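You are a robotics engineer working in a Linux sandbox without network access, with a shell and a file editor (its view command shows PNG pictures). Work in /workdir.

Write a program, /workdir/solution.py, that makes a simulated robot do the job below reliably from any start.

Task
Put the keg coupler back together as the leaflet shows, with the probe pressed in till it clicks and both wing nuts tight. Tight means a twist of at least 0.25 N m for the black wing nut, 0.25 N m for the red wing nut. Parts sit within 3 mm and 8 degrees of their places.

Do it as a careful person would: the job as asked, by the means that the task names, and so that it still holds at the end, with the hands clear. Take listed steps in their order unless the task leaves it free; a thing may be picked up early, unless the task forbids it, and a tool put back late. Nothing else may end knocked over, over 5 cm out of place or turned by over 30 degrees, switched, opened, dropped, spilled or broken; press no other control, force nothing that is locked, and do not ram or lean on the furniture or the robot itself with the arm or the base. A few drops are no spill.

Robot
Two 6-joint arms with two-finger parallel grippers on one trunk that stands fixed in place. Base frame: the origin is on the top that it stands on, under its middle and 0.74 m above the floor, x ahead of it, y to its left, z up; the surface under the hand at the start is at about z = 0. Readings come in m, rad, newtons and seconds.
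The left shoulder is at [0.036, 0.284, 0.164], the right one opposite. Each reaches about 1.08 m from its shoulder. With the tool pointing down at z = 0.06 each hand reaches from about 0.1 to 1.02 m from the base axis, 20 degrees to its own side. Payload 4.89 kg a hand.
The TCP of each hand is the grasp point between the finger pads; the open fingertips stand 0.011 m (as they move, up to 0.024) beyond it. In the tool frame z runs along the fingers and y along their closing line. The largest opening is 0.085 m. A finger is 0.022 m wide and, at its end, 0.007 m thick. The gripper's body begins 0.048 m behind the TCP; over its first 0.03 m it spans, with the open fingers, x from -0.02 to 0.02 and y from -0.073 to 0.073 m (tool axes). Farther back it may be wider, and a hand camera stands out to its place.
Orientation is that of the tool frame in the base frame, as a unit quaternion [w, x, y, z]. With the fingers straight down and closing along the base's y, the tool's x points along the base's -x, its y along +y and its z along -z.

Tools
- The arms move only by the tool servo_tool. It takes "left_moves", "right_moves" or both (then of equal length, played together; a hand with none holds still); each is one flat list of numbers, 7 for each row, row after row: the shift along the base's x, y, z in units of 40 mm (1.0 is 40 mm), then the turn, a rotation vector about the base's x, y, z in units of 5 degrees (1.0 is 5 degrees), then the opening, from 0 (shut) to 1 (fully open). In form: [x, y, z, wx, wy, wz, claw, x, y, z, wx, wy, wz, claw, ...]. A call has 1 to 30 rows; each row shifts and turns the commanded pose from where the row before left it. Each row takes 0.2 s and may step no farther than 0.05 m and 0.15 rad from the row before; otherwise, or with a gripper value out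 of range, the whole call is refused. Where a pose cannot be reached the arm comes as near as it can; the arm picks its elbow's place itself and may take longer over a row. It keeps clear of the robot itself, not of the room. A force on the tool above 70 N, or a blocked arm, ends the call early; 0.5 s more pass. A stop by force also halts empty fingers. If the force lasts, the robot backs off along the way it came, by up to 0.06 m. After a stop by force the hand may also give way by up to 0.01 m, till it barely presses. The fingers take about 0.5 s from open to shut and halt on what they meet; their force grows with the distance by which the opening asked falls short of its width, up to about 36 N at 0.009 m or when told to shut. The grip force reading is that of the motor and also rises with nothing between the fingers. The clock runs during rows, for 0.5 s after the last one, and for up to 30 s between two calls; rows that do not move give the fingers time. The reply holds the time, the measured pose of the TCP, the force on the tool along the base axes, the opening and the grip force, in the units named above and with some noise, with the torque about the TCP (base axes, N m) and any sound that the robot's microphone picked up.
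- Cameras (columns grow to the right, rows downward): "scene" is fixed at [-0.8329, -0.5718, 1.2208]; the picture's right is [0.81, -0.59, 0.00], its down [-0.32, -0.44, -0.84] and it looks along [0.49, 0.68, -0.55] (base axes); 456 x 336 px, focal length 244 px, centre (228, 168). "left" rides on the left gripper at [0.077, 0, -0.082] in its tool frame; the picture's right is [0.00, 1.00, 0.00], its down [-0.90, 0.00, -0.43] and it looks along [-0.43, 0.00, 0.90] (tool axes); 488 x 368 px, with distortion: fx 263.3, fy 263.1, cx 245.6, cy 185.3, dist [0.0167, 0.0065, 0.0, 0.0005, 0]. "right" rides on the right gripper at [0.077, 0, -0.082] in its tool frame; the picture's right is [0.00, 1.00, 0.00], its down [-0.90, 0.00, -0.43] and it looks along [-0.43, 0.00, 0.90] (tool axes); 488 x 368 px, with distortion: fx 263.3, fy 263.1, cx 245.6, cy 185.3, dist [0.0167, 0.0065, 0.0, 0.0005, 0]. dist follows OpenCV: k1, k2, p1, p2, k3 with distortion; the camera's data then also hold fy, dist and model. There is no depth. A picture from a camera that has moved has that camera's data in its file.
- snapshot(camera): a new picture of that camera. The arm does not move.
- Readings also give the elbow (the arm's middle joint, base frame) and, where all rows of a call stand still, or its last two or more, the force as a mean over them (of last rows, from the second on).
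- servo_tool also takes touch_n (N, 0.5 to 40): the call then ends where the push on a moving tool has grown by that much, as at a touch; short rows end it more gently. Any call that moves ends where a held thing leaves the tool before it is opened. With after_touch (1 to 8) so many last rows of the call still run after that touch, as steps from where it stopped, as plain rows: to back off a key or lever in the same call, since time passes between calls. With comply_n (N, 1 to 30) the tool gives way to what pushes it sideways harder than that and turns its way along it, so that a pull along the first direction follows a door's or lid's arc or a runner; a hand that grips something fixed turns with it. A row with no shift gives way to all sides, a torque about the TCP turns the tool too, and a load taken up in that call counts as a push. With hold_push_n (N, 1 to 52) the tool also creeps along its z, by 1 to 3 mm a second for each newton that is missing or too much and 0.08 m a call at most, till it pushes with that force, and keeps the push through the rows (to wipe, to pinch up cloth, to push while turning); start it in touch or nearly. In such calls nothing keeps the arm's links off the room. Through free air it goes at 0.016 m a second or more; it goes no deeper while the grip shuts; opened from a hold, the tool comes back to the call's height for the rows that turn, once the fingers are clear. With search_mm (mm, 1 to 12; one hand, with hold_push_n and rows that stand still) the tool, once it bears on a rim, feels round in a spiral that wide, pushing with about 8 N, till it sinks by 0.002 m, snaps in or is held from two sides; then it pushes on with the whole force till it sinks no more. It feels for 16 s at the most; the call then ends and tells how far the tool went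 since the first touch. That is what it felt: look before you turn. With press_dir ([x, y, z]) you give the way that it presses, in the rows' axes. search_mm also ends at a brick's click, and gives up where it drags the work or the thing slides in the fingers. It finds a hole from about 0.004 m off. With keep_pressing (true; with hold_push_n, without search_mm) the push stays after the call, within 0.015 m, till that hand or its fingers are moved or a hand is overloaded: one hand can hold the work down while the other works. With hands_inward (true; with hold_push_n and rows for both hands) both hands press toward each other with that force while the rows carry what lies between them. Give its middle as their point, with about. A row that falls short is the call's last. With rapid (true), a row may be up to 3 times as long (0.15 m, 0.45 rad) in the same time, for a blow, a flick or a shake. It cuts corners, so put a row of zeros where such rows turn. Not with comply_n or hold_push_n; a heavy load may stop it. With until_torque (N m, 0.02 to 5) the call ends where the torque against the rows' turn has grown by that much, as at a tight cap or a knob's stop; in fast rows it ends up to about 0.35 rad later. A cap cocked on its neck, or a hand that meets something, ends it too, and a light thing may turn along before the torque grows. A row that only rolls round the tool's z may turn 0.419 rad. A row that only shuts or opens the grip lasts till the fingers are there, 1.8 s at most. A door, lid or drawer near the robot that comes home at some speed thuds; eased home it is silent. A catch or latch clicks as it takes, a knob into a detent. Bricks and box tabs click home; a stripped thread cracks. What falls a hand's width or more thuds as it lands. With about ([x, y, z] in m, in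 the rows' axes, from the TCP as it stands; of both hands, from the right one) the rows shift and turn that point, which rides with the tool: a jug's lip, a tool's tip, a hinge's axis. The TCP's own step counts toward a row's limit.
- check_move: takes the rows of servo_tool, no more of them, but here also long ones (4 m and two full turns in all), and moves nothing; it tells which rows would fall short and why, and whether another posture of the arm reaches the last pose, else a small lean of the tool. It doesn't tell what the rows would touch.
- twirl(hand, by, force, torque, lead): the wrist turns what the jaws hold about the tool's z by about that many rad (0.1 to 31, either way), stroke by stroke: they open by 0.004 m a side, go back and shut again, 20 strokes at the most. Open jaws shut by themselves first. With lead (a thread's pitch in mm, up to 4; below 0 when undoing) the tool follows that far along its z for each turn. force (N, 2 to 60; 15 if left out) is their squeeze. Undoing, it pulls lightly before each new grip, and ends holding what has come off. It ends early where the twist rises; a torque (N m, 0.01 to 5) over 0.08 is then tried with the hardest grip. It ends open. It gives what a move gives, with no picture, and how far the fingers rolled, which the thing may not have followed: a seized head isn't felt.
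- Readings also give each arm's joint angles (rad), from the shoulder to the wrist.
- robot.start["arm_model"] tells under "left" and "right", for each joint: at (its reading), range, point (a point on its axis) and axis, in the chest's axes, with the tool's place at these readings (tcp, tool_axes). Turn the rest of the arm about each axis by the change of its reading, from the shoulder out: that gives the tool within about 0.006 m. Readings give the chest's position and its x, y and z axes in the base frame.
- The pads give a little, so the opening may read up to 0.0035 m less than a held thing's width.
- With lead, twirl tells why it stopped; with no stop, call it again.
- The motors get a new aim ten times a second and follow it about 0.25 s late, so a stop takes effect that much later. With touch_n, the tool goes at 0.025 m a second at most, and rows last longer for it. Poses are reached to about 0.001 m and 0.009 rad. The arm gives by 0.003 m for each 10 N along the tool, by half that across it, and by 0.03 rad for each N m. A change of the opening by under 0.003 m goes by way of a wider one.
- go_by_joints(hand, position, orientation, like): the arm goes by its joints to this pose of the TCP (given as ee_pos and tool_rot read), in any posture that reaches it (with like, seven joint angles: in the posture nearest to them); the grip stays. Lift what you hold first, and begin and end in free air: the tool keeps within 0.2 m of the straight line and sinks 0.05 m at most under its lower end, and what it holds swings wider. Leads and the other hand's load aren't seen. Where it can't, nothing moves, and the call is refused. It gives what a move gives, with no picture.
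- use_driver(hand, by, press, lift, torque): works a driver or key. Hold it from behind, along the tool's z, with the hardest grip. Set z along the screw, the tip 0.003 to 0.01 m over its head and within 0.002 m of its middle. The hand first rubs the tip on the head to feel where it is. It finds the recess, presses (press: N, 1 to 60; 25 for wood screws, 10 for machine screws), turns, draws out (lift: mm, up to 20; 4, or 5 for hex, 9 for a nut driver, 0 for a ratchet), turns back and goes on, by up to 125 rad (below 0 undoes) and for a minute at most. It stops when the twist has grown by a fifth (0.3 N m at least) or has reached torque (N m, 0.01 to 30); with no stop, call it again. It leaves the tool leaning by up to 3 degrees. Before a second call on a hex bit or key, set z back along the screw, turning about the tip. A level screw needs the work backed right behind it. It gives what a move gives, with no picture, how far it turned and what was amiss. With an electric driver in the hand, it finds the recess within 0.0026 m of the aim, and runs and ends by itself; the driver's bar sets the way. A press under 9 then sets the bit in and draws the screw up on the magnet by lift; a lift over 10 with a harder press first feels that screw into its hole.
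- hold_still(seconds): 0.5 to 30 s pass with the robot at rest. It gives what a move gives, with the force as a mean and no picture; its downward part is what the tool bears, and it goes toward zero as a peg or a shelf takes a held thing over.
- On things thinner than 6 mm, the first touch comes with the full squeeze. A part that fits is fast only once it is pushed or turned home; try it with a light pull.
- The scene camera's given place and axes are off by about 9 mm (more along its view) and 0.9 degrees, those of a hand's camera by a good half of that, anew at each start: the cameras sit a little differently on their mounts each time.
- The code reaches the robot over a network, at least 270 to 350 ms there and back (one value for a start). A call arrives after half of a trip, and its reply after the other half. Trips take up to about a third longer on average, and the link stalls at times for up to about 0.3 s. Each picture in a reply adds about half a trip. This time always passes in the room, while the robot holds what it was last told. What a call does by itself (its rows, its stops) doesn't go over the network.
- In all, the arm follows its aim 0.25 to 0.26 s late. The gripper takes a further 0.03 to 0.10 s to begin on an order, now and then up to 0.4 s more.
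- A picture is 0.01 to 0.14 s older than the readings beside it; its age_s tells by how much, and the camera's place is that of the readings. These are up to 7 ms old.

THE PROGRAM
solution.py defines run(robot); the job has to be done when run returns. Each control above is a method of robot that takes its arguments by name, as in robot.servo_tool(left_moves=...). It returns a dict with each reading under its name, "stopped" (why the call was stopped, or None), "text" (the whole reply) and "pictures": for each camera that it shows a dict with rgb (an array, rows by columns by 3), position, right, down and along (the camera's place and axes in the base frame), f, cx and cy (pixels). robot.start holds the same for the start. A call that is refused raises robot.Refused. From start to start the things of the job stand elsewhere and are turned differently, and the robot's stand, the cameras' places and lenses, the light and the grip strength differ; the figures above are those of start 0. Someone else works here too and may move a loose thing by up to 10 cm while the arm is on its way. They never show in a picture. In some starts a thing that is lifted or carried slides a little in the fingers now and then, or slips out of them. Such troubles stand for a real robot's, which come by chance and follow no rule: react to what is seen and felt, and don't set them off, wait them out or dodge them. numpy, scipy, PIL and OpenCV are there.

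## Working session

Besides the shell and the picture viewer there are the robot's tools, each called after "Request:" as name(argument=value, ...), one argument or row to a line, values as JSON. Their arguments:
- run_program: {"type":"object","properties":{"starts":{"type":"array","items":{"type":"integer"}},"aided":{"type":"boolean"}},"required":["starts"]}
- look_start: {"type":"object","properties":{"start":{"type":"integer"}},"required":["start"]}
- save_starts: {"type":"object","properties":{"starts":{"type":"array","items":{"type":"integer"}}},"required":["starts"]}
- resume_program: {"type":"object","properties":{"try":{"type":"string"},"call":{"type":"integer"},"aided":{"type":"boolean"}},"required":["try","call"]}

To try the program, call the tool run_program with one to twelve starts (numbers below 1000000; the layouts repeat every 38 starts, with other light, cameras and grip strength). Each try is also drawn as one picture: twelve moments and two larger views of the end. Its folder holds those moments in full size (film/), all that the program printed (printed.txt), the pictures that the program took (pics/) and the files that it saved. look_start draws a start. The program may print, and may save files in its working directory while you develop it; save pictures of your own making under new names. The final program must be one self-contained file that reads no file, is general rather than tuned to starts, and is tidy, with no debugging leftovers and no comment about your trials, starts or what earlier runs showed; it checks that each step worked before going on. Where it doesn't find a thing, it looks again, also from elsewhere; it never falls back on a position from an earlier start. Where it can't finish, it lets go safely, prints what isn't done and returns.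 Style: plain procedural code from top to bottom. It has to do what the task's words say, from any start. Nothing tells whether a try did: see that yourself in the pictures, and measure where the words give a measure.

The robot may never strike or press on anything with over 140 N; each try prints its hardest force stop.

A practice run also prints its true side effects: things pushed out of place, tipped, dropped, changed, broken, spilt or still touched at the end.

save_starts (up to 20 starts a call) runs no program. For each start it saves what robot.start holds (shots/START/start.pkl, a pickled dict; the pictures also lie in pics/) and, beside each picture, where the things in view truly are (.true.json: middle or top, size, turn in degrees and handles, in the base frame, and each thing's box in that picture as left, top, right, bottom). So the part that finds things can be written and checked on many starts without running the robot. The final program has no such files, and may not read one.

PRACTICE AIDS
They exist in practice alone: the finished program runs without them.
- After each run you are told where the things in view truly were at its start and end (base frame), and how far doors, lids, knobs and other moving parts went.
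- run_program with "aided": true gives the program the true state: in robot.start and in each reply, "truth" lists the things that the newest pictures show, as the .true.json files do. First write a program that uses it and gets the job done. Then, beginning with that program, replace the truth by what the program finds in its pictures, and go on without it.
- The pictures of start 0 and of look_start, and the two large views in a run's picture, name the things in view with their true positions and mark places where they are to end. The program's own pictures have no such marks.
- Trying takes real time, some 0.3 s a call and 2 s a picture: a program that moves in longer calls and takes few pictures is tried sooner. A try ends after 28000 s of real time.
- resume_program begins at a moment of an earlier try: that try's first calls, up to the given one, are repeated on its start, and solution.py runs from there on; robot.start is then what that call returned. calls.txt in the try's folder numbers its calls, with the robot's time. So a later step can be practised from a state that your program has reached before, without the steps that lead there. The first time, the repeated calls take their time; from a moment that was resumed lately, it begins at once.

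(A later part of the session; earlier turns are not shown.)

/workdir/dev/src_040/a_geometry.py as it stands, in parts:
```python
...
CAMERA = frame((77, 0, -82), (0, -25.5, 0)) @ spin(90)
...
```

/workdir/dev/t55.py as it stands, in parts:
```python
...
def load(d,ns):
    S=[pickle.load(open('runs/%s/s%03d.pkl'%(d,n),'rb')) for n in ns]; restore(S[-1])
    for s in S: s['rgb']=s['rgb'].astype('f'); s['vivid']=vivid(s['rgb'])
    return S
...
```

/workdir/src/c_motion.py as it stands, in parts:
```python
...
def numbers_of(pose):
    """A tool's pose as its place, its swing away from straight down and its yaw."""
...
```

View /workdir/runs/040_start47/film.png

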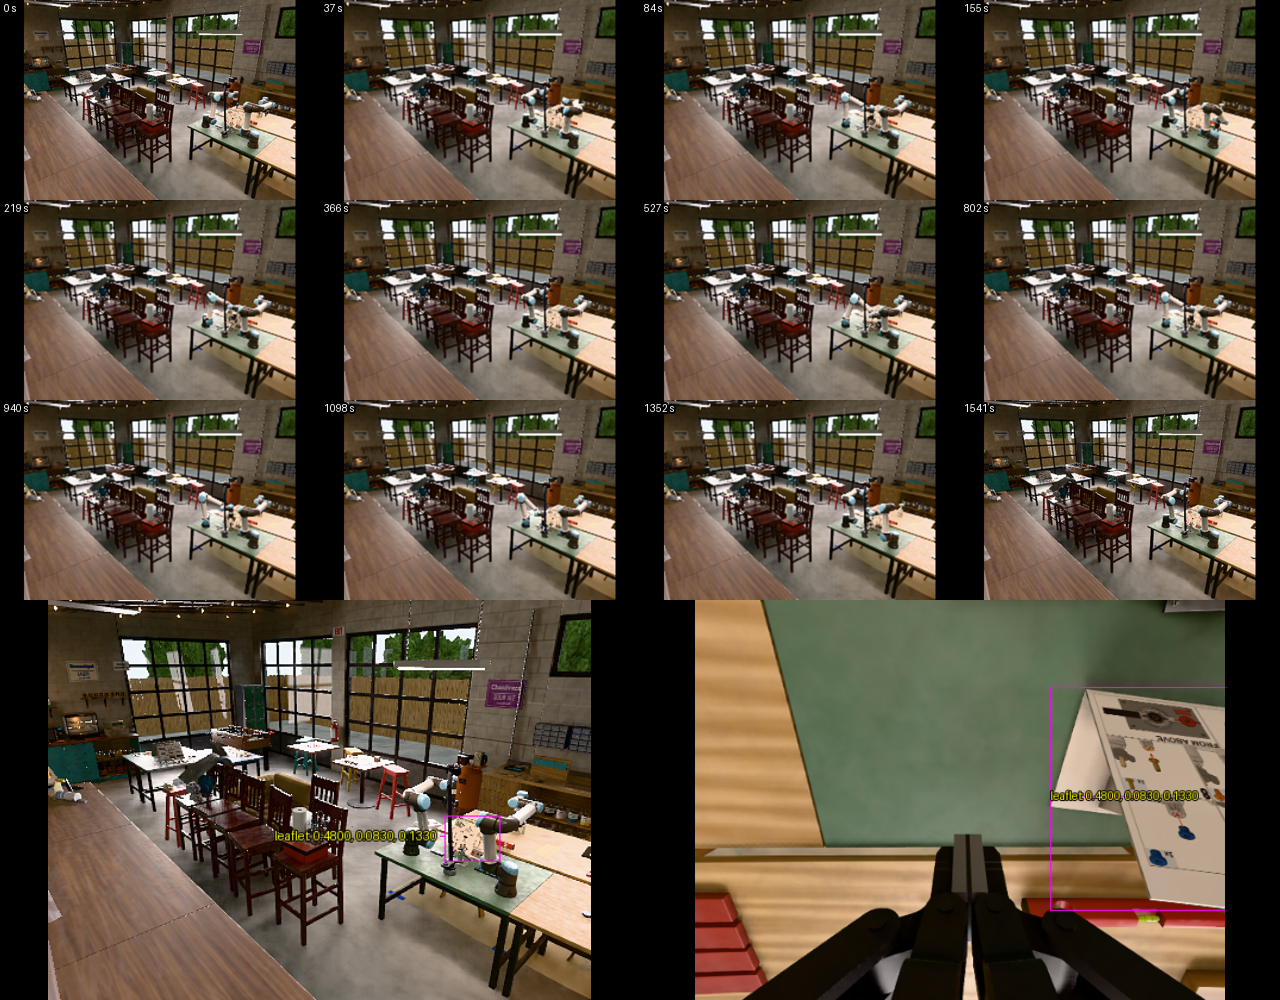

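Request:
run_program(
  starts=[26,27,28,29,30,31,32,33,34,35,36,37],
  aided=false,
)

```text
start 26: the program ran to its end; ended at 1639 s after 885 calls; force stops 0; side effects: none; picture: runs/041_start26/film.png
truly, at the start (base frame, m): leaflet middle [0.563, -0.093, 0.133], turned -88.0 degrees; spirit level middle [0.8, -0.05, 0.046], turned 90.0 degrees
truly, at the end (base frame, m): brass tailpiece middle [0.265, 0.012, 0.101], turned -74.0 degrees; brass tailpiece middle [0.265, -0.06, 0.145], turned -19.0 degrees; coupler probe middle [0.265, -0.06, 0.086], turned -93.0 degrees; black wing nut middle [0.265, -0.06, 0.129], turned 168.0 degrees; red wing nut middle [0.265, 0.012, 0.085], turned 99.0 degrees; leaflet middle [0.563, -0.093, 0.133], turned -88.0 degrees
the tailpiece is no longer where it was
the fingers did not get down to the tailpiece
the tailpiece has to be taken in another grip
the tailpiece has to be taken in another grip
the right hand stopped: stopped in row 11 (right hand): the held thing left the tool; the commanded pose is now the measured one
The coupler is back together.

start 27: the program ran to its end; ended at 259 s after 144 calls; force stops 0; side effects: none; picture: runs/041_start27/film.png
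truly, at the start (base frame, m): brass tailpiece middle [0.26, -0.415, 0.018], turned 90.0 degrees; brass tailpiece middle [0.037, 0.111, 0.018], turned 8.0 degrees; black wing nut middle [0.358, -0.332, 0.012], turned -102.0 degrees; red wing nut middle [0.144, -0.131, 0.012], turned 24.0 degrees; leaflet middle [0.426, -0.064, 0.133], turned -97.0 degrees
truly, at the end (base frame, m): check ball middle [0.073, -0.049, 0.006], turned 18.0 degrees; ball retainer middle [0.028, -0.138, 0.008], turned -133.0 degrees; brass tailpiece middle [0.26, -0.415, 0.018], turned 90.0 degrees; gas check valve middle [0.113, 0.025, 0.011], turned 173.0 degrees; brass tailpiece middle [0.037, 0.111, 0.018], turned 8.0 degrees; coupler probe middle [0.201, -0.407, 0.04], turned -113.0 degrees; black wing nut middle [0.358, -0.332, 0.012], turned -102.0 degrees; red wing nut middle [0.144, -0.131, 0.012], turned 24.0 degrees; leaflet middle [0.426, -0.064, 0.133], turned -97.0 degrees
no hand has a view of the place
no hand has a view of the place
no hand has a view of the place
no hand has a view of the place
no hand has a view of the place
no hand has a view of the place
no hand has a view of the place
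no hand has a view of the place
no hand has a view of the place
no hand has a view of the place
no hand has a view of the place
no hand has a view of the place
no hand has a view of the place
no hand has a view of the place
no hand has a view of the place
no hand has a view of the place
no hand has a view of the place
no hand has a view of the place
no hand has a view of the place
no hand has a view of the place
no hand has a view of the place
no hand has a view of the place
no hand has a view of the place
no hand has a view of the place
Not done: probe, ball, retainer, tailpiece, black nut, valve, tailpiece, red nut

start 28: the program ran to its end; ended at 1418 s after 1061 calls; force stops 0; side effects: none; picture: runs/041_start28/film.png
truly, at the start (base frame, m): coupler probe middle [0.383, -0.102, 0.04], turned 82.0 degrees; black wing nut middle [0.382, -0.038, 0.012], turned 169.0 degrees; leaflet middle [0.564, 0.1, 0.133], turned -96.0 degrees; spirit level middle [0.85, 0.05, 0.046], turned 90.0 degrees
truly, at the end (base frame, m): brass tailpiece middle [0.315, 0.112, 0.101], turned -45.0 degrees; brass tailpiece middle [0.315, 0.041, 0.145], turned 162.0 degrees; coupler probe middle [0.315, 0.04, 0.086], turned 87.0 degrees; black wing nut middle [0.315, 0.041, 0.129], turned 155.0 degrees; red wing nut middle [0.315, 0.112, 0.085], turned -81.0 degrees; leaflet middle [0.564, 0.1, 0.133], turned -96.0 degrees
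the left hand fell short
the tailpiece is no longer where it was
the left hand stopped: stopped in row 8 (left hand): the held thing left the tool; the commanded pose is now the measured one
The coupler is back together.

start 29: the program ran to its end; ended at 1190 s after 597 calls; force stops 0; side effects: none; picture: runs/041_start29/film.png
truly, at the start (base frame, m): brass tailpiece middle [0.415, 0.131, 0.018], turned 113.0 degrees; leaflet middle [0.584, -0.031, 0.133], turned -100.0 degrees
truly, at the end (base frame, m): brass tailpiece middle [0.315, 0.112, 0.101], turned 94.0 degrees; brass tailpiece middle [0.314, 0.041, 0.145], turned 108.0 degrees; coupler probe middle [0.315, 0.04, 0.086], turned -93.0 degrees; black wing nut middle [0.315, 0.041, 0.129], turned -26.0 degrees; red wing nut middle [0.315, 0.112, 0.085], turned 159.0 degrees; leaflet middle [0.584, -0.031, 0.133], turned -100.0 degrees
the valve has to be taken in another grip
The coupler is back together.

start 30: the program ran to its end; ended at 1113 s after 589 calls; force stops 0; side effects: none; picture: runs/041_start30/film.png
truly, at the start (base frame, m): leaflet middle [0.494, 0.011, 0.133], turned -80.0 degrees
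truly, at the end (base frame, m): brass tailpiece middle [0.315, 0.112, 0.101], turned 165.0 degrees; brass tailpiece middle [0.314, 0.041, 0.145], turned 57.0 degrees; coupler probe middle [0.315, 0.04, 0.086], turned -93.0 degrees; black wing nut middle [0.315, 0.041, 0.129], turned -25.0 degrees; red wing nut middle [0.315, 0.112, 0.085], turned -50.0 degrees; leaflet middle [0.494, 0.011, 0.133], turned -80.0 degrees
The coupler is back together.

start 31: the program ran to its end; ended at 227 s after 144 calls; force stops 0; side effects: none; picture: runs/041_start31/film.png
truly, at the start (base frame, m): black wing nut middle [0.399, -0.001, 0.012], turned 35.0 degrees; leaflet middle [0.575, -0.002, 0.133], turned -82.0 degrees; spirit level middle [0.85, -0.05, 0.046], turned 90.0 degrees
truly, at the end (base frame, m): check ball middle [0.41, -0.374, 0.006], turned 18.0 degrees; ball retainer middle [0.396, -0.263, 0.008], turned 72.0 degrees; brass tailpiece middle [0.348, -0.183, 0.018], turned -95.0 degrees; gas check valve middle [0.338, -0.108, 0.016], turned 0.0 degrees; brass tailpiece middle [0.273, 0.079, 0.018], turned -51.0 degrees; black wing nut middle [0.399, -0.001, 0.012], turned 35.0 degrees; leaflet middle [0.575, -0.002, 0.133], turned -82.0 degrees
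no hand has a view of the place
no hand has a view of the place
no hand has a view of the place
no hand has a view of the place
no hand has a view of the place
no hand has a view of the place
no hand has a view of the place
no hand has a view of the place
no hand has a view of the place
no hand has a view of the place
no hand has a view of the place
no hand has a view of the place
no hand has a view of the place
no hand has a view of the place
no hand has a view of the place
no hand has a view of the place
no hand has a view of the place
no hand has a view of the place
no hand has a view of the place
no hand has a view of the place
no hand has a view of the place
no hand has a view of the place
no hand has a view of the place
no hand has a view of the place
Not done: probe, ball, retainer, tailpiece, black nut, valve, tailpiece, red nut

start 32: the program ran to its end; ended at 1081 s after 541 calls; force stops 0; side effects: none; picture: runs/041_start32/film.png
truly, at the start (base frame, m): ball retainer middle [0.377, -0.195, 0.008], turned -91.0 degrees; gas check valve middle [0.41, 0.109, 0.011], turned 116.0 degrees; leaflet middle [0.567, -0.114, 0.133], turned -87.0 degrees; spirit level middle [0.85, -0.05, 0.046], turned 90.0 degrees
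truly, at the end (base frame, m): brass tailpiece middle [0.315, -0.058, 0.145], turned 35.0 degrees; brass tailpiece middle [0.314, 0.012, 0.101], turned 11.0 degrees; coupler probe middle [0.315, -0.06, 0.086], turned 87.0 degrees; black wing nut middle [0.315, -0.059, 0.129], turned 157.0 degrees; red wing nut middle [0.315, 0.012, 0.085], turned -79.0 degrees; leaflet middle [0.567, -0.114, 0.133], turned -87.0 degrees
The coupler is back together.

start 33: the program ran to its end; ended at 1073 s after 553 calls; force stops 0; side effects: none; picture: runs/041_start33/film.png
truly, at the start (base frame, m): brass tailpiece middle [0.383, -0.177, 0.018], turned -167.0 degrees; brass tailpiece middle [0.388, -0.049, 0.018], turned -82.0 degrees; black wing nut middle [0.48, -0.32, 0.012], turned -61.0 degrees; leaflet middle [0.552, 0.114, 0.133], turned -93.0 degrees
truly, at the end (base frame, m): brass tailpiece middle [0.315, 0.091, 0.145], turned -169.0 degrees; brass tailpiece middle [0.315, 0.163, 0.101], turned -78.0 degrees; coupler probe middle [0.315, 0.09, 0.086], turned 87.0 degrees; black wing nut middle [0.315, 0.091, 0.129], turned -24.0 degrees; red wing nut middle [0.315, 0.162, 0.085], turned 102.0 degrees; leaflet middle [0.552, 0.114, 0.133], turned -93.0 degrees
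The coupler is back together.

start 34: the program ran to its end; ended at 777 s after 436 calls; force stops 0; side effects: none; picture: runs/041_start34/film.png
truly, at the start (base frame, m): brass tailpiece middle [0.365, -0.091, 0.018], turned -55.0 degrees; brass tailpiece middle [0.237, 0.221, 0.018], turned 19.0 degrees; red wing nut middle [0.322, 0.337, 0.012], turned 63.0 degrees; leaflet middle [0.53, 0.068, 0.133], turned -98.0 degrees
truly, at the end (base frame, m): gas check valve middle [0.22, 0.404, 0.011], turned -117.0 degrees; brass tailpiece middle [0.237, 0.221, 0.018], turned 19.0 degrees; red wing nut middle [0.322, 0.337, 0.012], turned 63.0 degrees; leaflet middle [0.53, 0.068, 0.133], turned -98.0 degrees
no hand has a view of the place
no hand has a view of the place
no hand has a view of the place
no hand has a view of the place
no hand has a view of the place
no hand has a view of the place
no hand has a view of the place
no hand has a view of the place
no hand has a view of the place
no hand has a view of the place
no hand has a view of the place
no hand has a view of the place
no hand has a view of the place
no hand has a view of the place
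no hand has a view of the place
no hand has a view of the place
no hand has a view of the place
no hand has a view of the place
no hand has a view of the place
no hand has a view of the place
no hand has a view of the place
no hand has a view of the place
no hand has a view of the place
no hand has a view of the place
Not done: valve, tailpiece, red nut

start 35: the program ran to its end; ended at 2589 s after 1106 calls; force stops 2, the hardest at 185 N; side effects: pressed on coupler bench with the arm or base; pressed on cp holder b with the arm or base; pressed on cp body with the arm or base; picture: runs/041_start35/film.png
truly, at the start (base frame, m): coupler probe middle [0.339, 0.181, 0.04], turned -147.0 degrees; black wing nut middle [0.135, -0.054, 0.012], turned -13.0 degrees; red wing nut middle [0.218, 0.149, 0.012], turned 129.0 degrees; leaflet middle [0.553, 0.048, 0.133], turned -81.0 degrees; spirit level middle [0.85, 0.05, 0.046], turned 90.0 degrees
truly, at the end (base frame, m): brass tailpiece middle [0.315, 0.113, 0.101], turned -163.0 degrees; brass tailpiece middle [0.315, 0.041, 0.145], turned 104.0 degrees; coupler probe middle [0.315, 0.04, 0.086], turned -93.0 degrees; black wing nut middle [0.315, 0.041, 0.129], turned -26.0 degrees; red wing nut middle [0.315, 0.112, 0.085], turned 100.0 degrees; leaflet middle [0.555, 0.048, 0.133], turned -81.0 degrees
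the left hand stopped: stopped in row 14 (left hand): the held thing left the tool; the commanded pose is now the measured one
no hand could grasp the probe where it lay
the probe is no longer where it was
the probe is no longer where it was
the probe is no longer where it was
the probe is no longer where it was
the probe is no longer where it was
the probe is no longer where it was
the probe is no longer where it was
the probe is no longer where it was
the probe has to be taken in another grip
the probe has to be taken in another grip
the probe has to be taken in another grip
the probe has to be taken in another grip
the left hand stopped: stopped in row 1 (left hand): the force on the tool passed its limit at 111 N (the readings are from after the stop); the commanded pose is now the measured one
the probe has to be taken in another grip
the left hand stopped: stopped in row 12 (left hand): the held thing left the tool; the commanded pose is now the measured one
the tailpiece does not go in
the valve has to be taken in another grip
The coupler is back together.

start 36: the program ran to its end; ended at 1507 s after 736 calls; force stops 0; side effects: none; picture: runs/041_start36/film.png
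truly, at the start (base frame, m): leaflet middle [0.492, 0.138, 0.133], turned -89.0 degrees; spirit level middle [0.8, 0.05, 0.046], turned 90.0 degrees
truly, at the end (base frame, m): brass tailpiece middle [0.266, 0.04, 0.145], turned 12.0 degrees; brass tailpiece middle [0.265, 0.113, 0.101], turned 117.0 degrees; coupler probe middle [0.265, 0.04, 0.086], turned -93.0 degrees; black wing nut middle [0.265, 0.041, 0.129], turned -27.0 degrees; red wing nut middle [0.265, 0.112, 0.085], turned 129.0 degrees; leaflet middle [0.492, 0.138, 0.133], turned -89.0 degrees
the right hand stopped: stopped in row 13 (right hand): the held thing left the tool; the commanded pose is now the measured one
the probe has to be taken in another grip
the probe has to be taken in another grip
the probe has to be taken in another grip
the left hand stopped: stopped in row 10 (left hand): the held thing left the tool; the commanded pose is now the measured one
The coupler is back together.

start 37: the program ran to its end; ended at 1178 s after 608 calls; force stops 0; side effects: none; picture: runs/041_start37/film.png
truly, at the start (base frame, m): coupler probe middle [0.122, -0.172, 0.04], turned 91.0 degrees; black wing nut middle [0.091, 0.149, 0.012], turned -167.0 degrees; red wing nut middle [0.099, 0.001, 0.012], turned -1.0 degrees; leaflet middle [0.562, -0.039, 0.133], turned -87.0 degrees; spirit level middle [0.8, 0.05, 0.046], turned 90.0 degrees
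truly, at the end (base frame, m): brass tailpiece middle [0.264, 0.041, 0.145], turned -86.0 degrees; brass tailpiece middle [0.265, 0.113, 0.101], turned -35.0 degrees; coupler probe middle [0.265, 0.04, 0.086], turned 87.0 degrees; black wing nut middle [0.265, 0.04, 0.129], turned 156.0 degrees; red wing nut middle [0.265, 0.112, 0.085], turned -3.0 degrees; leaflet middle [0.562, -0.039, 0.133], turned -87.0 degrees
the tailpiece is no longer where it was
The coupler is back together.
```

```bash
cd /workdir; cp solution.py dev/sol_041.py; ls runs/041_start27 runs/041_start27/pics | head -80; tail -30 runs/041_start27/calls.txt | tr '\n' ';'; echo; tail -30 runs/041_start31/calls.txt | tr '\n' ';'; echo; tail -40 runs/041_start34/calls.txt | tr '\n' ';'; ls runs/041_start35/pics | wc -l
```

```text
runs/041_start27:
calls.txt
film
film.png
pics
printed.txt
solution.py

runs/041_start27/pics:
000_left.json
000_left.png
000_right.json
000_right.png
000_scene.json
000_scene.png
009_left.json
009_left.png
014_left.json
014_left.png
019_left.json
019_left.png
026_right.json
026_right.png
031_right.json
031_right.png
036_right.json
036_right.png
041_right.json
041_right.png
046_right.json
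046_right.png
051_right.json
051_right.png
056_right.json
056_right.png
063_left.json
063_left.png
068_left.json
068_left.png
073_left.json
073_left.png
078_left.json
078_left.png
086_right.json
086_right.png
091_right.json
091_right.png
094_right.json
094_right.png
098_right.json
098_right.png
101_right.json
101_right.png
105_right.json
105_right.png
109_right.json
109_right.png
112_right.json
112_right.png
116_right.json
116_right.png
119_right.json
119_right.png
123_right.json
123_right.png
126_right.json
126_right.png
130_right.json
130_right.png
133_right.json
133_right.png
137_right.json
137_right.png
140_right.json
140_right.png
144_right.json
144_right.png
147_right.json
147_right.png
151_right.json
115 206.8 s hold_still;116 207.1 s snapshot;117 210.6 s check_move;118 211.9 s hold_still;119 212.2 s snapshot;120 216.0 s check_move;121 217.3 s hold_still;122 217.6 s snapshot;123 222.7 s check_move;124 223.9 s hold_still;125 224.2 s snapshot;126 227.6 s check_move;127 228.8 s hold_still;128 229.2 s snapshot;129 232.6 s check_move;130 233.8 s hold_still;131 234.1 s snapshot;132 237.7 s check_move;133 239.0 s hold_still;134 239.3 s snapshot;135 242.8 s check_move;136 244.1 s hold_still;137 244.4 s snapshot;138 249.1 s check_move;139 250.3 s hold_still;140 250.6 s snapshot;141 254.2 s check_move;142 256.0 s servo_tool;143 256.3 s check_move;144 259.3 s servo_tool;
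115 188.8 s hold_still;116 189.1 s snapshot;117 191.2 s check_move;118 192.6 s hold_still;119 192.9 s snapshot;120 195.0 s check_move;121 196.3 s hold_still;122 196.6 s snapshot;123 199.2 s check_move;124 200.5 s hold_still;125 200.8 s snapshot;126 202.8 s check_move;127 204.1 s hold_still;128 204.4 s snapshot;129 206.5 s check_move;130 207.9 s hold_still;131 208.2 s snapshot;132 210.2 s check_move;133 211.6 s hold_still;134 211.9 s snapshot;135 214.1 s check_move;136 215.4 s hold_still;137 215.8 s snapshot;138 218.1 s check_move;139 219.4 s hold_still;140 219.7 s snapshot;141 222.2 s check_move;142 224.1 s servo_tool;143 224.4 s check_move;144 227.3 s servo_tool;
397 706.2 s check_move;398 707.5 s hold_still;399 707.9 s snapshot;400 711.1 s check_move;401 712.5 s hold_still;402 712.9 s snapshot;403 716.1 s check_move;404 717.4 s hold_still;405 717.8 s snapshot;406 721.0 s check_move;407 722.4 s hold_still;408 722.7 s snapshot;409 726.0 s check_move;410 727.3 s hold_still;411 727.7 s snapshot;412 731.7 s check_move;413 733.0 s hold_still;414 733.4 s snapshot;415 736.8 s check_move;416 738.2 s hold_still;417 738.5 s snapshot;418 742.1 s check_move;419 743.5 s hold_still;420 743.8 s snapshot;421 748.2 s check_move;422 749.5 s hold_still;423 749.9 s snapshot;424 754.0 s check_move;425 755.4 s hold_still;426 755.7 s snapshot;427 760.6 s check_move;428 762.0 s hold_still;429 762.3 s snapshot;430 766.5 s check_move;431 767.9 s hold_still;432 768.2 s snapshot;433 771.8 s check_move;434 774.9 s servo_tool;435 775.3 s check_move;436 777.1 s servo_tool;352
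```

```bash
cd /workdir; ls runs/041_start35 runs/041_start35/film; ls runs/041_start35/pics | head -8; f=$(ls runs/041_start35/pics/*.json | sed -n 8p); echo $f; cat $f; grep -n "def gap" -A32 src/a_geometry.py; grep -n "PALM\|MAST\|SHOULDER\|LEAFLET\|^TABLE\|^STANDS\|^BODY\b" -A3 src/a_geometry.py | tail -70
```

```text
runs/041_start35:
calls.txt
film
film.png
pics
printed.txt
solution.py

runs/041_start35/film:
00_0s.png
01_50s.png
02_84s.png
03_179s.png
04_288s.png
05_603s.png
06_897s.png
07_1305s.png
08_1533s.png
09_1891s.png
10_2208s.png
11_2589s.png
000_left.json
000_left.png
000_right.json
000_right.png
000_scene.json
000_scene.png
009_left.json
009_left.png
runs/041_start35/pics/031_right.json
{"position": [0.2136, -0.1286, 0.4323], "right": [0.0037, 1.0, 0.0007], "down": [0.9025, -0.0037, 0.4306], "along": [0.4306, -0.001, -0.9025], "f": 263.3, "cx": 245.6, "cy": 185.3, "fy": 263.1, "dist": [0.0167, 0.0065, 0.0, 0.0005, 0], "model": "radial", "age_s": 0.111}121:def gap(pieces, pose, bodies, enough):
122-    """The clearance between pieces at a pose and some (pieces, pose) bodies, counted up to `enough`."""
123-    middles = np.array([shape['middle'] for shape in pieces])
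124-    radii = np.array([shape['radius'] for shape in pieces])
125-    least = enough
126-    for others, other_pose in bodies:
127-        there = inv(other_pose) @ pose
128-        back, near = inv(there), apply(there, middles)
129-        for other in others:
130-            for k in np.flatnonzero(outside(other, near) - radii < least):
131-                least = min(least, outside(other, apply(there, pieces[k]['points'])).min(),
132-                            outside(pieces[k], apply(back, other['points'])).min())
133-                if least < min(enough, 0):
134-                    return least
135-    return least
136-
137-
138-def overlap(pieces, pose, bodies, depth):
139-    """Whether pieces at a pose reach deeper than this into any of the bodies."""
140-    return gap(pieces, pose, bodies, -depth) < -depth
141-
142-
143-def openness(place, walls):
144-    """How far the upright line over a place keeps from some bodies."""
145-    line = place + np.outer(range(0, 100, 8), (0, 0, 1))
146-    return min(outside(shape, apply(inv(pose), line)).min() for pieces, pose in walls for shape in pieces)
147-
148-
149-def hidden(points, eye, bodies):
150-    """Which of the points the bodies hide from an eye."""
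151-    result = np.zeros(len(points), bool)
152-    for pieces, pose in bodies:
153-        local = inv(pose)
179:TABLE = [box((-900, 900), (-900, 900), (-30, 0), spacing=900)]
180:STANDS = [box(xs, ys, (0, top)) for xs, ys, top in FLOORS]
181:BODY = [lathe([(34, 5), (33, 24), (21, 36)]),
182-        lathe([(21, 30), (21, BODY_TOP)]),
183-        prism((-7, 7), [(15, 40), (15, 54), (GAS_PORT, 54), (GAS_PORT, 40)]),
184-        lathe([(14, 36), (14, 64)], y=GAS_PORT),
--
196:LEAFLET = [piece([(x, y, z) for x, z in ((-10, 0), (135, 270), (175, 270), (202, 0)) for y in (-228, 228)], spacing=6)]
197-
198-WING = [(16, 3), (29, 10), (29, 24), (16, 19)]
199-NUT = dict(pieces=[lathe([(17, 0), (17, 19)])]
--
223:PALM = [box((-21, 21), (-38, 38), (-90, -48), spacing=6), lathe([(39, -80), (39, -200)], spacing=8),
224-        lathe([(45, -170), (70, -200), (70, -300)], spacing=20),
225-        box((-58, -30), (-19, 19), (-118, -78), spacing=6), box((30, 102), (-24, 24), (-122, -78), spacing=6)]
226-# The mast between the robot's arms, in the base frame.
227:MAST = [lathe([(49, 0), (49, 40)], spacing=6), box((-35, 35), (-32, 32), (40, 80), spacing=6),
228-        box((-70, 72), (-27, 27), (80, 102), spacing=6), lathe([(15, 100), (15, 700)], spacing=12)]
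229-# The foot, shoulder and upper arm of the right arm at rest, from its foot.
230:SHOULDER = [lathe([(76, 0), (62, 60), (62, 240)], spacing=10),
231-            piece([(x, y, z + 163) for x, z, _ in circle(64, 0, count=12) for y in (0, 205)], spacing=10),
232-            piece(np.vstack([circle(56, 163, y=138, count=12), circle(56, 640, x=-80, y=138, count=12)]), spacing=15)]
233-
```

```bash
cd /workdir; cat > dev/t72.py <<'EOF'
exec(open('dev/lib.py').read())
d=sys.argv[1]; lo,hi=int(sys.argv[2]),int(sys.argv[3])
calls={int(l.split()[0]):l.split()[1] for l in open(d+'/calls.txt')}
for f in sorted(glob.glob(d+'/pics/*.json'),key=lambda f:int(f.split('/')[-1].split('_')[0])):
    n=int(f.split('/')[-1].split('_')[0]); j=json.load(open(f))
    if lo<=n<=hi and 'scene' not in f:
        c=np.eye(4); c[:3,:3]=np.array([j['right'],j['down'],j['along']]).T; c[:3,3]=1000*np.array(j['position'])
        t=c@inv(CAMERA); q=numbers_of(t)
        print(f.split('/')[-1][:-5],calls.get(n-7),q.round().astype(int).tolist(),end=' | ')
EOF
python dev/t72.py runs/041_start35 80 900; echo; grep -n "^[0-9]* " runs/041_start35/calls.txt | awk '{t=$2; if (t-p>12) printf "%s %s %.0f; ", $1,$4,t-p; p=t}'; echo; python dev/t72.py runs/041_start31 78 100;  echo; python dev/t72.py runs/041_start27 78 100; cat runs/041_start35/printed.txt | head -30
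```

```text
084_left 152.2 [373, 181, 151, 0, 25, 0] | 089_left 161.2 [305, 182, 131, 0, -15, 0] | 097_left 175.0 [338, 180, 121, 0, 0, -30] | 111_left 207.2 [354, 71, 212, 0, 25, 0] | 116_left 214.0 [220, 70, 168, 0, -15, 0] | 121_left 219.4 [283, 299, 321, 0, 26, 0] | 125_left 224.2 [289, 130, 352, 0, 0, 0] | 130_left 232.9 [224, 79, 323, 0, 26, 0] | 134_left 237.5 [357, 357, 361, 16, 19, -40] | 139_left 242.5 [295, 101, 350, 0, 0, -50] | 143_left 247.9 [208, 63, 358, 10, 2, -80] | 150_right 257.4 [285, -300, 321, 0, 25, 0] | 154_right 293.0 [291, -132, 350, 0, 0, 0] | 158_right 298.4 [224, -81, 321, 0, 25, 0] | 163_right 321.9 [356, -358, 361, -17, 20, 40] | 167_right 327.1 [297, -98, 350, 0, 0, 50] | 171_right 362.6 [210, -63, 357, -10, 1, 80] | 178_left 374.0 [394, 84, 137, 0, 26, 0] | 182_left 410.3 [293, 85, 131, 0, -15, 0] | 187_left 415.7 [304, 84, 137, 0, 25, 0] | 191_left 453.1 [203, 83, 130, 0, -15, 0] | 198_right 491.0 [394, -35, 137, 0, 25, 0] | 202_right 496.7 [327, -93, 130, 13, -8, 60] | 207_right 535.7 [304, -35, 137, 0, 25, 0] | 211_right 540.8 [203, -35, 131, 0, -15, 0] | 218_left 577.0 [425, -2, 211, 0, 25, 0] | 222_left 595.9 [303, -51, 169, 7, -13, 30] | 227_left 609.3 [274, -1, 211, 0, 25, 0] | 231_left 618.2 [153, 48, 168, -8, -13, -30] | 236_left 627.6 [423, 199, 211, 0, 26, 0] | 240_left 632.6 [290, 199, 169, 0, -15, 0] | 245_left 662.8 [390, 200, 127, 0, 25, 0] | 249_left 667.7 [305, 201, 126, 0, -15, 0] | 265_left 711.2 [388, 185, 126, 0, 25, 0] | 269_left 719.7 [303, 185, 126, 0, -15, 0] | 276_left 750.1 [353, 187, 68, -28, 2, -94] | 282_left 762.5 [388, 179, 128, 0, 25, 0] | 286_left 767.6 [304, 179, 127, 0, -15, 0] | 293_left 804.3 [354, 187, 67, -28, 2, -94] | 299_left 816.7 [387, 179, 126, 0, 25, 0] | 303_left 821.8 [303, 178, 125, 0, -15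, 0] | 310_left 848.9 [353, 185, 69, -28, 2, -94] | 316_left 861.3 [388, 179, 127, 0, 25, 0] | 320_left 866.3 [304, 178, 126, 0, -15, 0] | 327_left 909.3 [353, 188, 67, -28, 2, -94] | 333_left 921.6 [388, 179, 126, 0, 25, 0] | 337_left 940.2 [304, 180, 125, 0, -15, 0] | 344_left 954.5 [354, 187, 67, -28, 2, -94] | 350_left 967.6 [388, 180, 126, 0, 25, 0] | 354_left 990.8 [303, 180, 125, 0, -15, 0] | 361_left 1005.1 [356, 188, 68, -28, 3, -96] | 367_left 1017.7 [388, 179, 127, 0, 25, 0] | 371_left 1038.2 [303, 179, 126, 0, -15, 0] | 378_left 1055.0 [354, 188, 67, -28, 2, -94] | 384_left 1068.0 [387, 180, 126, 0, 25, 0] | 388_left 1073.0 [303, 181, 125, 0, -15, 0] | 395_left 1089.9 [353, 187, 66, -28, 1, -92] | 401_left 1111.4 [387, 179, 126, 0, 25, 0] | 405_left 1123.6 [304, 178, 125, 0, -15, 0] | 411_left 1138.5 [354, 188, 69, -28, 2, -94] | 424_left 1163.8 [385, 158, 212, 0, 26, 0] | 428_left 1176.9 [253, 158, 169, 0, -15, 0] | 432_left 1188.2 [375, 153, 126, 0, 26, 0] | 436_left 1196.0 [291, 153, 124, 0, -15, 0] | 443_left 1213.1 [346, 167, 64, -34, 11, -108] | 460_left 1246.1 [413, 279, 152, 0, 25, 0] | 464_left 1252.7 [344, 278, 133, 0, -15, 0] | 471_left 1276.9 [363, 267, 64, 28, -5, 79] | 487_left 1312.0 [413, 280, 154, 0, 25, 0] | 491_left 1326.6 [345, 281, 133, 0, -15, 0] | 496_left 1331.8 [384, 247, 138, 25, 4, -80] | 500_left 1344.9 [375, 304, 123, -15, -3, -80] | 504_left 1351.6 [403, 199, 128, 0, 25, 0] | 508_left 1356.8 [320, 200, 128, 0, -15, 0] | 514_left 1368.8 [400, 227, 72, -10, 11, 41] | 537_left 1435.8 [414, 239, 153, 0, 26, 0] | 541_left 1440.8 [345, 239, 134, 0, -15, 0] | 545_left 1458.3 [386, 206, 136, 25, 5, -79] | 549_left 1468.2 [375, 263, 121, -15, -2, -80] | 553_left 1475.7 [404, 193, 124, 0, 25, 0] | 557_left 1482.1 [319, 194, 124, 0, -15, 0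] | 564_left 1491.7 [400, 150, 63, 20, 14, -54] | 581_left 1549.9 [414, 199, 153, 0, 25, 0] | 585_left 1559.7 [347, 200, 133, 0, -15, 0] | 592_left 1573.5 [380, 201, 122, 0, 0, 45] | 604_left 1598.3 [387, 137, 212, 0, 25, 0] | 608_left 1605.4 [256, 138, 168, 0, -15, 0] | 612_left 1610.8 [410, 192, 151, 0, 25, 0] | 616_left 1615.5 [342, 191, 131, 0, -15, 0] | 623_left 1625.7 [376, 191, 122, 0, 0, -45] | 632_left 1642.6 [315, 40, 196, 0, 0, 30] | 638_left 1654.7 [313, 39, 195, 1, -1, 32] | 655_left 1685.5 [350, 40, 148, 0, 25, 0] | 662_right 1698.4 [363, -262, 139, 0, 26, 0] | 666_right 1707.0 [298, -244, 117, -7, -13, -30] | 672_right 1719.2 [329, -262, 86, 0, 0, 0] | 681_right 1734.1 [317, 40, 173, 0, 0, 0] | 691_left 1746.6 [347, 41, 150, 0, 26, 0] | 698_right 1762.3 [237, -292, 121, 0, 25, 0] | 702_right 1768.8 [203, -240, 119, -15, 0, -90] | 708_right 1798.2 [216, -283, 71, -8, 13, 30] | 718_right 1812.5 [320, 40, 179, 0, 15, 0] | 724_right 1821.6 [322, 41, 190, 0, 16, 0] | 729_right 1830.8 [283, -177, 130, 0, 25, 0] | 733_right 1837.8 [199, -177, 129, 0, -15, 0] | 738_right 1848.9 [249, -178, 79, 0, 0, 0] | 747_right 1861.2 [318, 40, 190, 0, 0, 0] | 763_left 1887.0 [326, 40, 176, 0, 0, 0] | 765_left 1892.3 [326, 40, 176, 0, 0, 0] | 769_left 1898.8 [376, 344, 131, 0, 26, 0] | 773_left 1907.0 [335, 344, 115, 0, 0, 0] | 779_left 1920.5 [343, 344, 84, 0, 0, -45] | 788_left 1944.8 [316, 41, 196, 0, 0, 0] | 794_left 1957.4 [315, 39, 210, 0, 1, 0] | 801_right 1973.8 [170, -54, 123, 0, 26, 0] | 805_right 1983.4 [117, -54, 132, 0, 0, 0] | 811_right 1995.6 [137, -54, 68, 0, 0, -13] | 821_right 2017.0 [317, 40, 214, 0, 0, 0] | 828_right 2032.5 [315, 40, 194, 0, -2, 0] | 839_right 2052.9 [316, 39, 176, 0, -1, -105] | 848_right 2075.8 [316, 40, 175, 0, 0, -105] | 857_right 2093.0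 [316, 41, 173, 0, 0, -105] | 867_right 2107.2 [317, 39, 172, 0, 0, -105] | 876_right 2123.4 [316, 39, 170, 0, 0, -105] | 885_right 2147.0 [316, 40, 172, 0, 0, -4] | 
65:65 check_move 30; 95:95 check_move 15; 145:145 check_move 30; 155:155 check_move 16; 163:163 check_move 30; 173:173 check_move 30; 181:181 check_move 30; 191:191 check_move 30; 199:199 check_move 30; 207:207 check_move 30; 215:215 check_move 14; 234:234 check_move 19; 250:250 check_move 14; 266:266 check_move 16; 282:282 check_move 24; 298:298 check_move 15; 314:314 check_move 30; 330:330 check_move 14; 346:346 check_move 20; 362:362 check_move 16; 392:392 check_move 13; 509:509 check_move 14; 536:536 check_move 14; 558:558 check_move 20; 696:696 servo_tool 17; 
079_left 133.6 [317, -29, 174, 5, 2, -70] | 087_right 142.8 [270, -400, 150, 0, 25, 0] | 092_right 150.2 [270, -400, 152, 0, 25, 0] | 095_right 153.8 [270, -400, 152, 0, 25, 0] | 099_right 157.9 [270, -400, 152, 0, 25, 0] | 
078_left 130.5 [219, 20, 175, 5, 2, -70] | 086_right 144.2 [237, -408, 152, 0, 26, 0] | 091_right 152.9 [237, -408, 152, 0, 26, 0] | 094_right 160.2 [237, -408, 152, 0, 26, 0] | 098_right 166.6 [237, -408, 152, 0, 26, 0] | the left hand stopped: stopped in row 14 (left hand): the held thing left the tool; the commanded pose is now the measured one
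no hand could grasp the probe where it lay
the probe is no longer where it was
the probe is no longer where it was
the probe is no longer where it was
the probe is no longer where it was
the probe is no longer where it was
the probe is no longer where it was
the probe is no longer where it was
the probe is no longer where it was
the probe has to be taken in another grip
the probe has to be taken in another grip
the probe has to be taken in another grip
the probe has to be taken in another grip
the left hand stopped: stopped in row 1 (left hand): the force on the tool passed its limit at 111 N (the readings are from after the stop); the commanded pose is now the measured one
the probe has to be taken in another grip
the left hand stopped: stopped in row 12 (left hand): the held thing left the tool; the commanded pose is now the measured one
the tailpiece does not go in
the valve has to be taken in another grip
The coupler is back together.
```

View /workdir/runs/041_start35/film.png

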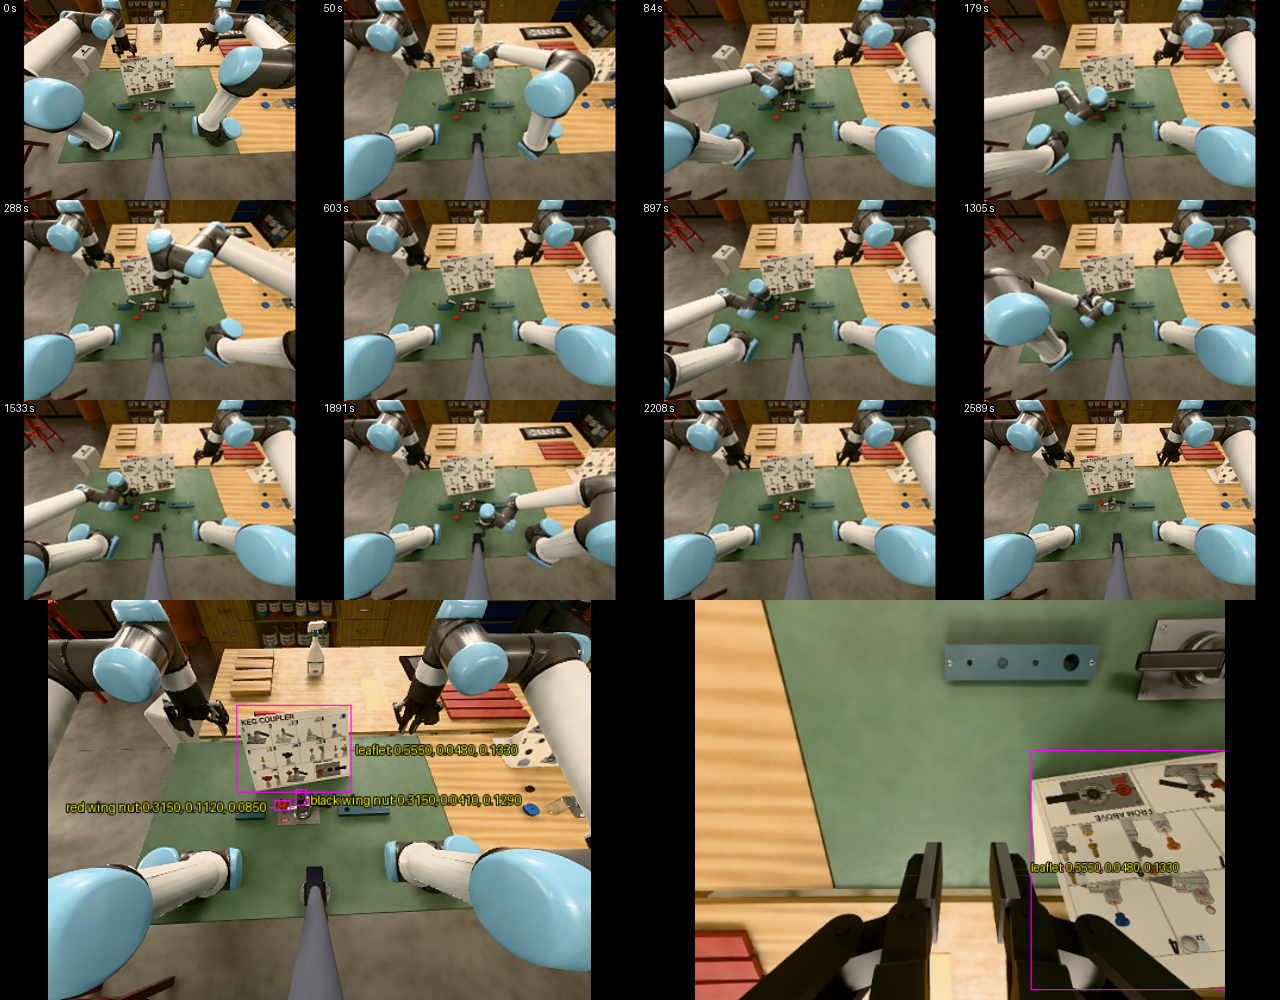

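```bash
cd /workdir; awk '$1>=402 && $1<=622 {s=$4; sub("servo_tool","SV",s); sub("check_move","cm",s); sub("hold_still","h",s); sub("snapshot","PIC\n",s); printf "%s:%s(%.1f) ", $1,s,$2-p} {p=$2}' runs/041_start35/calls.txt
cat > /tmp/m.py <<'EOF'
import cv2,numpy as np
ims=[]
for n in ('276','411','443','460','471','487','514','537','564','581','592','604'):
    im=cv2.imread('runs/041_start35/pics/%s_left.png'%n)[::-1,::-1].copy(); im=cv2.resize(im,(400,300)); cv2.putText(im,n,(4,16),0,.6,(0,255,255),2); ims.append(im)
cv2.imwrite('v/a.png',np.vstack([np.hstack(ims[i:i+4]) for i in (0,4,8)]))
EOF
python /tmp/m.py
```

```text
402:SV(2.9) 403:cm(0.5) 404:SV(6.8) 405:SV(2.5) 406:SV(3.7) 407:SV(1.7) 408:SV(2.2) 409:cm(0.4) 410:SV(2.0) 411:SV(1.8) 412:SV(4.7) 413:h(1.3) 414:PIC
(0.3) 415:cm(0.6) 416:SV(2.8) 417:h(1.3) 418:PIC
(0.4) 419:cm(9.0) 420:SV(1.9) 421:SV(1.8) 422:SV(5.9) 423:h(1.3) 424:PIC
(0.4) 425:SV(3.7) 426:SV(1.9) 427:SV(1.4) 428:SV(1.6) 429:SV(2.9) 430:cm(0.5) 431:SV(6.8) 432:SV(3.7) 433:SV(1.7) 434:SV(2.0) 435:cm(0.4) 436:SV(2.0) 437:SV(1.9) 438:SV(4.6) 439:h(1.4) 440:PIC
(0.3) 441:cm(0.5) 442:SV(2.9) 443:h(1.3) 444:PIC
(0.3) 445:cm(7.8) 446:SV(4.5) 447:h(1.3) 448:PIC
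(0.3) 449:cm(0.6) 450:SV(2.8) 451:h(1.3) 452:PIC
(0.3) 453:cm(0.9) 454:SV(4.4) 455:h(1.3) 456:PIC
(0.4) 457:cm(0.5) 458:SV(2.8) 459:h(1.4) 460:PIC
(0.3) 461:cm(11.2) 462:SV(1.8) 463:SV(1.9) 464:SV(4.8) 465:h(1.4) 466:PIC
(0.3) 467:SV(3.6) 468:SV(1.6) 469:SV(1.5) 470:SV(1.6) 471:SV(2.8) 472:cm(1.9) 473:SV(6.4) 474:SV(3.8) 475:SV(1.6) 476:SV(2.1) 477:cm(0.3) 478:SV(2.1) 479:SV(2.1) 480:SV(2.0) 481:SV(3.7) 482:SV(2.4) 483:cm(1.6) 484:SV(6.9) 485:SV(1.2) 486:SV(1.9) 487:h(1.3) 488:PIC
(0.3) 489:cm(0.5) 490:SV(2.9) 491:h(1.3) 492:PIC
(0.4) 493:cm(8.5) 494:SV(4.5) 495:h(1.3) 496:PIC
(0.4) 497:cm(0.5) 498:SV(2.8) 499:h(1.4) 500:PIC
(0.3) 501:cm(0.7) 502:SV(5.6) 503:h(1.3) 504:PIC
(0.4) 505:cm(0.5) 506:SV(2.8) 507:h(1.4) 508:PIC
(0.3) 509:cm(14.1) 510:SV(1.8) 511:SV(1.7) 512:SV(5.4) 513:h(1.4) 514:PIC
(0.3) 515:SV(3.5) 516:SV(1.7) 517:SV(1.4) 518:SV(1.6) 519:SV(2.9) 520:cm(1.1) 521:SV(6.9) 522:SV(3.0) 523:SV(3.8) 524:SV(1.6) 525:SV(2.0) 526:cm(0.4) 527:SV(2.1) 528:SV(1.8) 529:SV(6.9) 530:h(1.3) 531:PIC
(0.3) 532:cm(0.6) 533:SV(2.8) 534:h(1.3) 535:PIC
(0.4) 536:cm(13.5) 537:SV(1.8) 538:SV(1.8) 539:SV(4.5) 540:h(1.4) 541:PIC
(0.3) 542:SV(3.7) 543:SV(1.4) 544:SV(1.6) 545:SV(1.7) 546:SV(2.8) 547:cm(0.4) 548:SV(3.2) 549:cm(0.8) 550:SV(2.0) 551:SV(2.7) 552:h(1.3) 553:PIC
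(0.3) 554:cm(0.8) 555:SV(2.8) 556:h(1.4) 557:PIC
(0.3) 558:cm(20.3) 559:SV(2.8) 560:h(1.4) 561:PIC
(0.3) 562:cm(0.5) 563:SV(2.8) 564:h(1.4) 565:PIC
(0.3) 566:cm(11.7) 567:SV(1.9) 568:SV(1.8) 569:SV(4.5) 570:h(1.4) 571:PIC
(0.3) 572:SV(3.7) 573:SV(1.6) 574:SV(1.5) 575:SV(1.4) 576:SV(2.8) 577:cm(0.4) 578:SV(5.2) 579:h(1.4) 580:PIC
(0.3) 581:SV(2.3) 582:SV(4.8) 583:SV(1.6) 584:SV(2.0) 585:h(1.4) 586:PIC
(0.3) 587:cm(1.8) 588:SV(1.6) 589:SV(2.7) 590:SV(3.5) 591:SV(1.4) 592:SV(1.6) 593:SV(1.5) 594:SV(1.4) 595:SV(5.1) 596:SV(1.7) 597:SV(2.2) 598:cm(0.4) 599:SV(1.8) 600:SV(1.9) 601:SV(3.0) 602:h(1.3) 603:PIC
(0.4) 604:cm(0.5) 605:SV(3.2) 606:cm(0.4) 607:SV(2.6) 608:h(1.4) 609:PIC
(0.3) 610:cm(0.5) 611:SV(3.5) 612:h(1.3) 613:PIC
(0.3) 614:cm(0.9) 615:SV(1.9) 616:SV(1.8) 617:SV(3.6) 618:h(1.4) 619:PIC
(0.3) 620:SV(3.7) 621:SV(1.6) 622:SV(1.5) 
```

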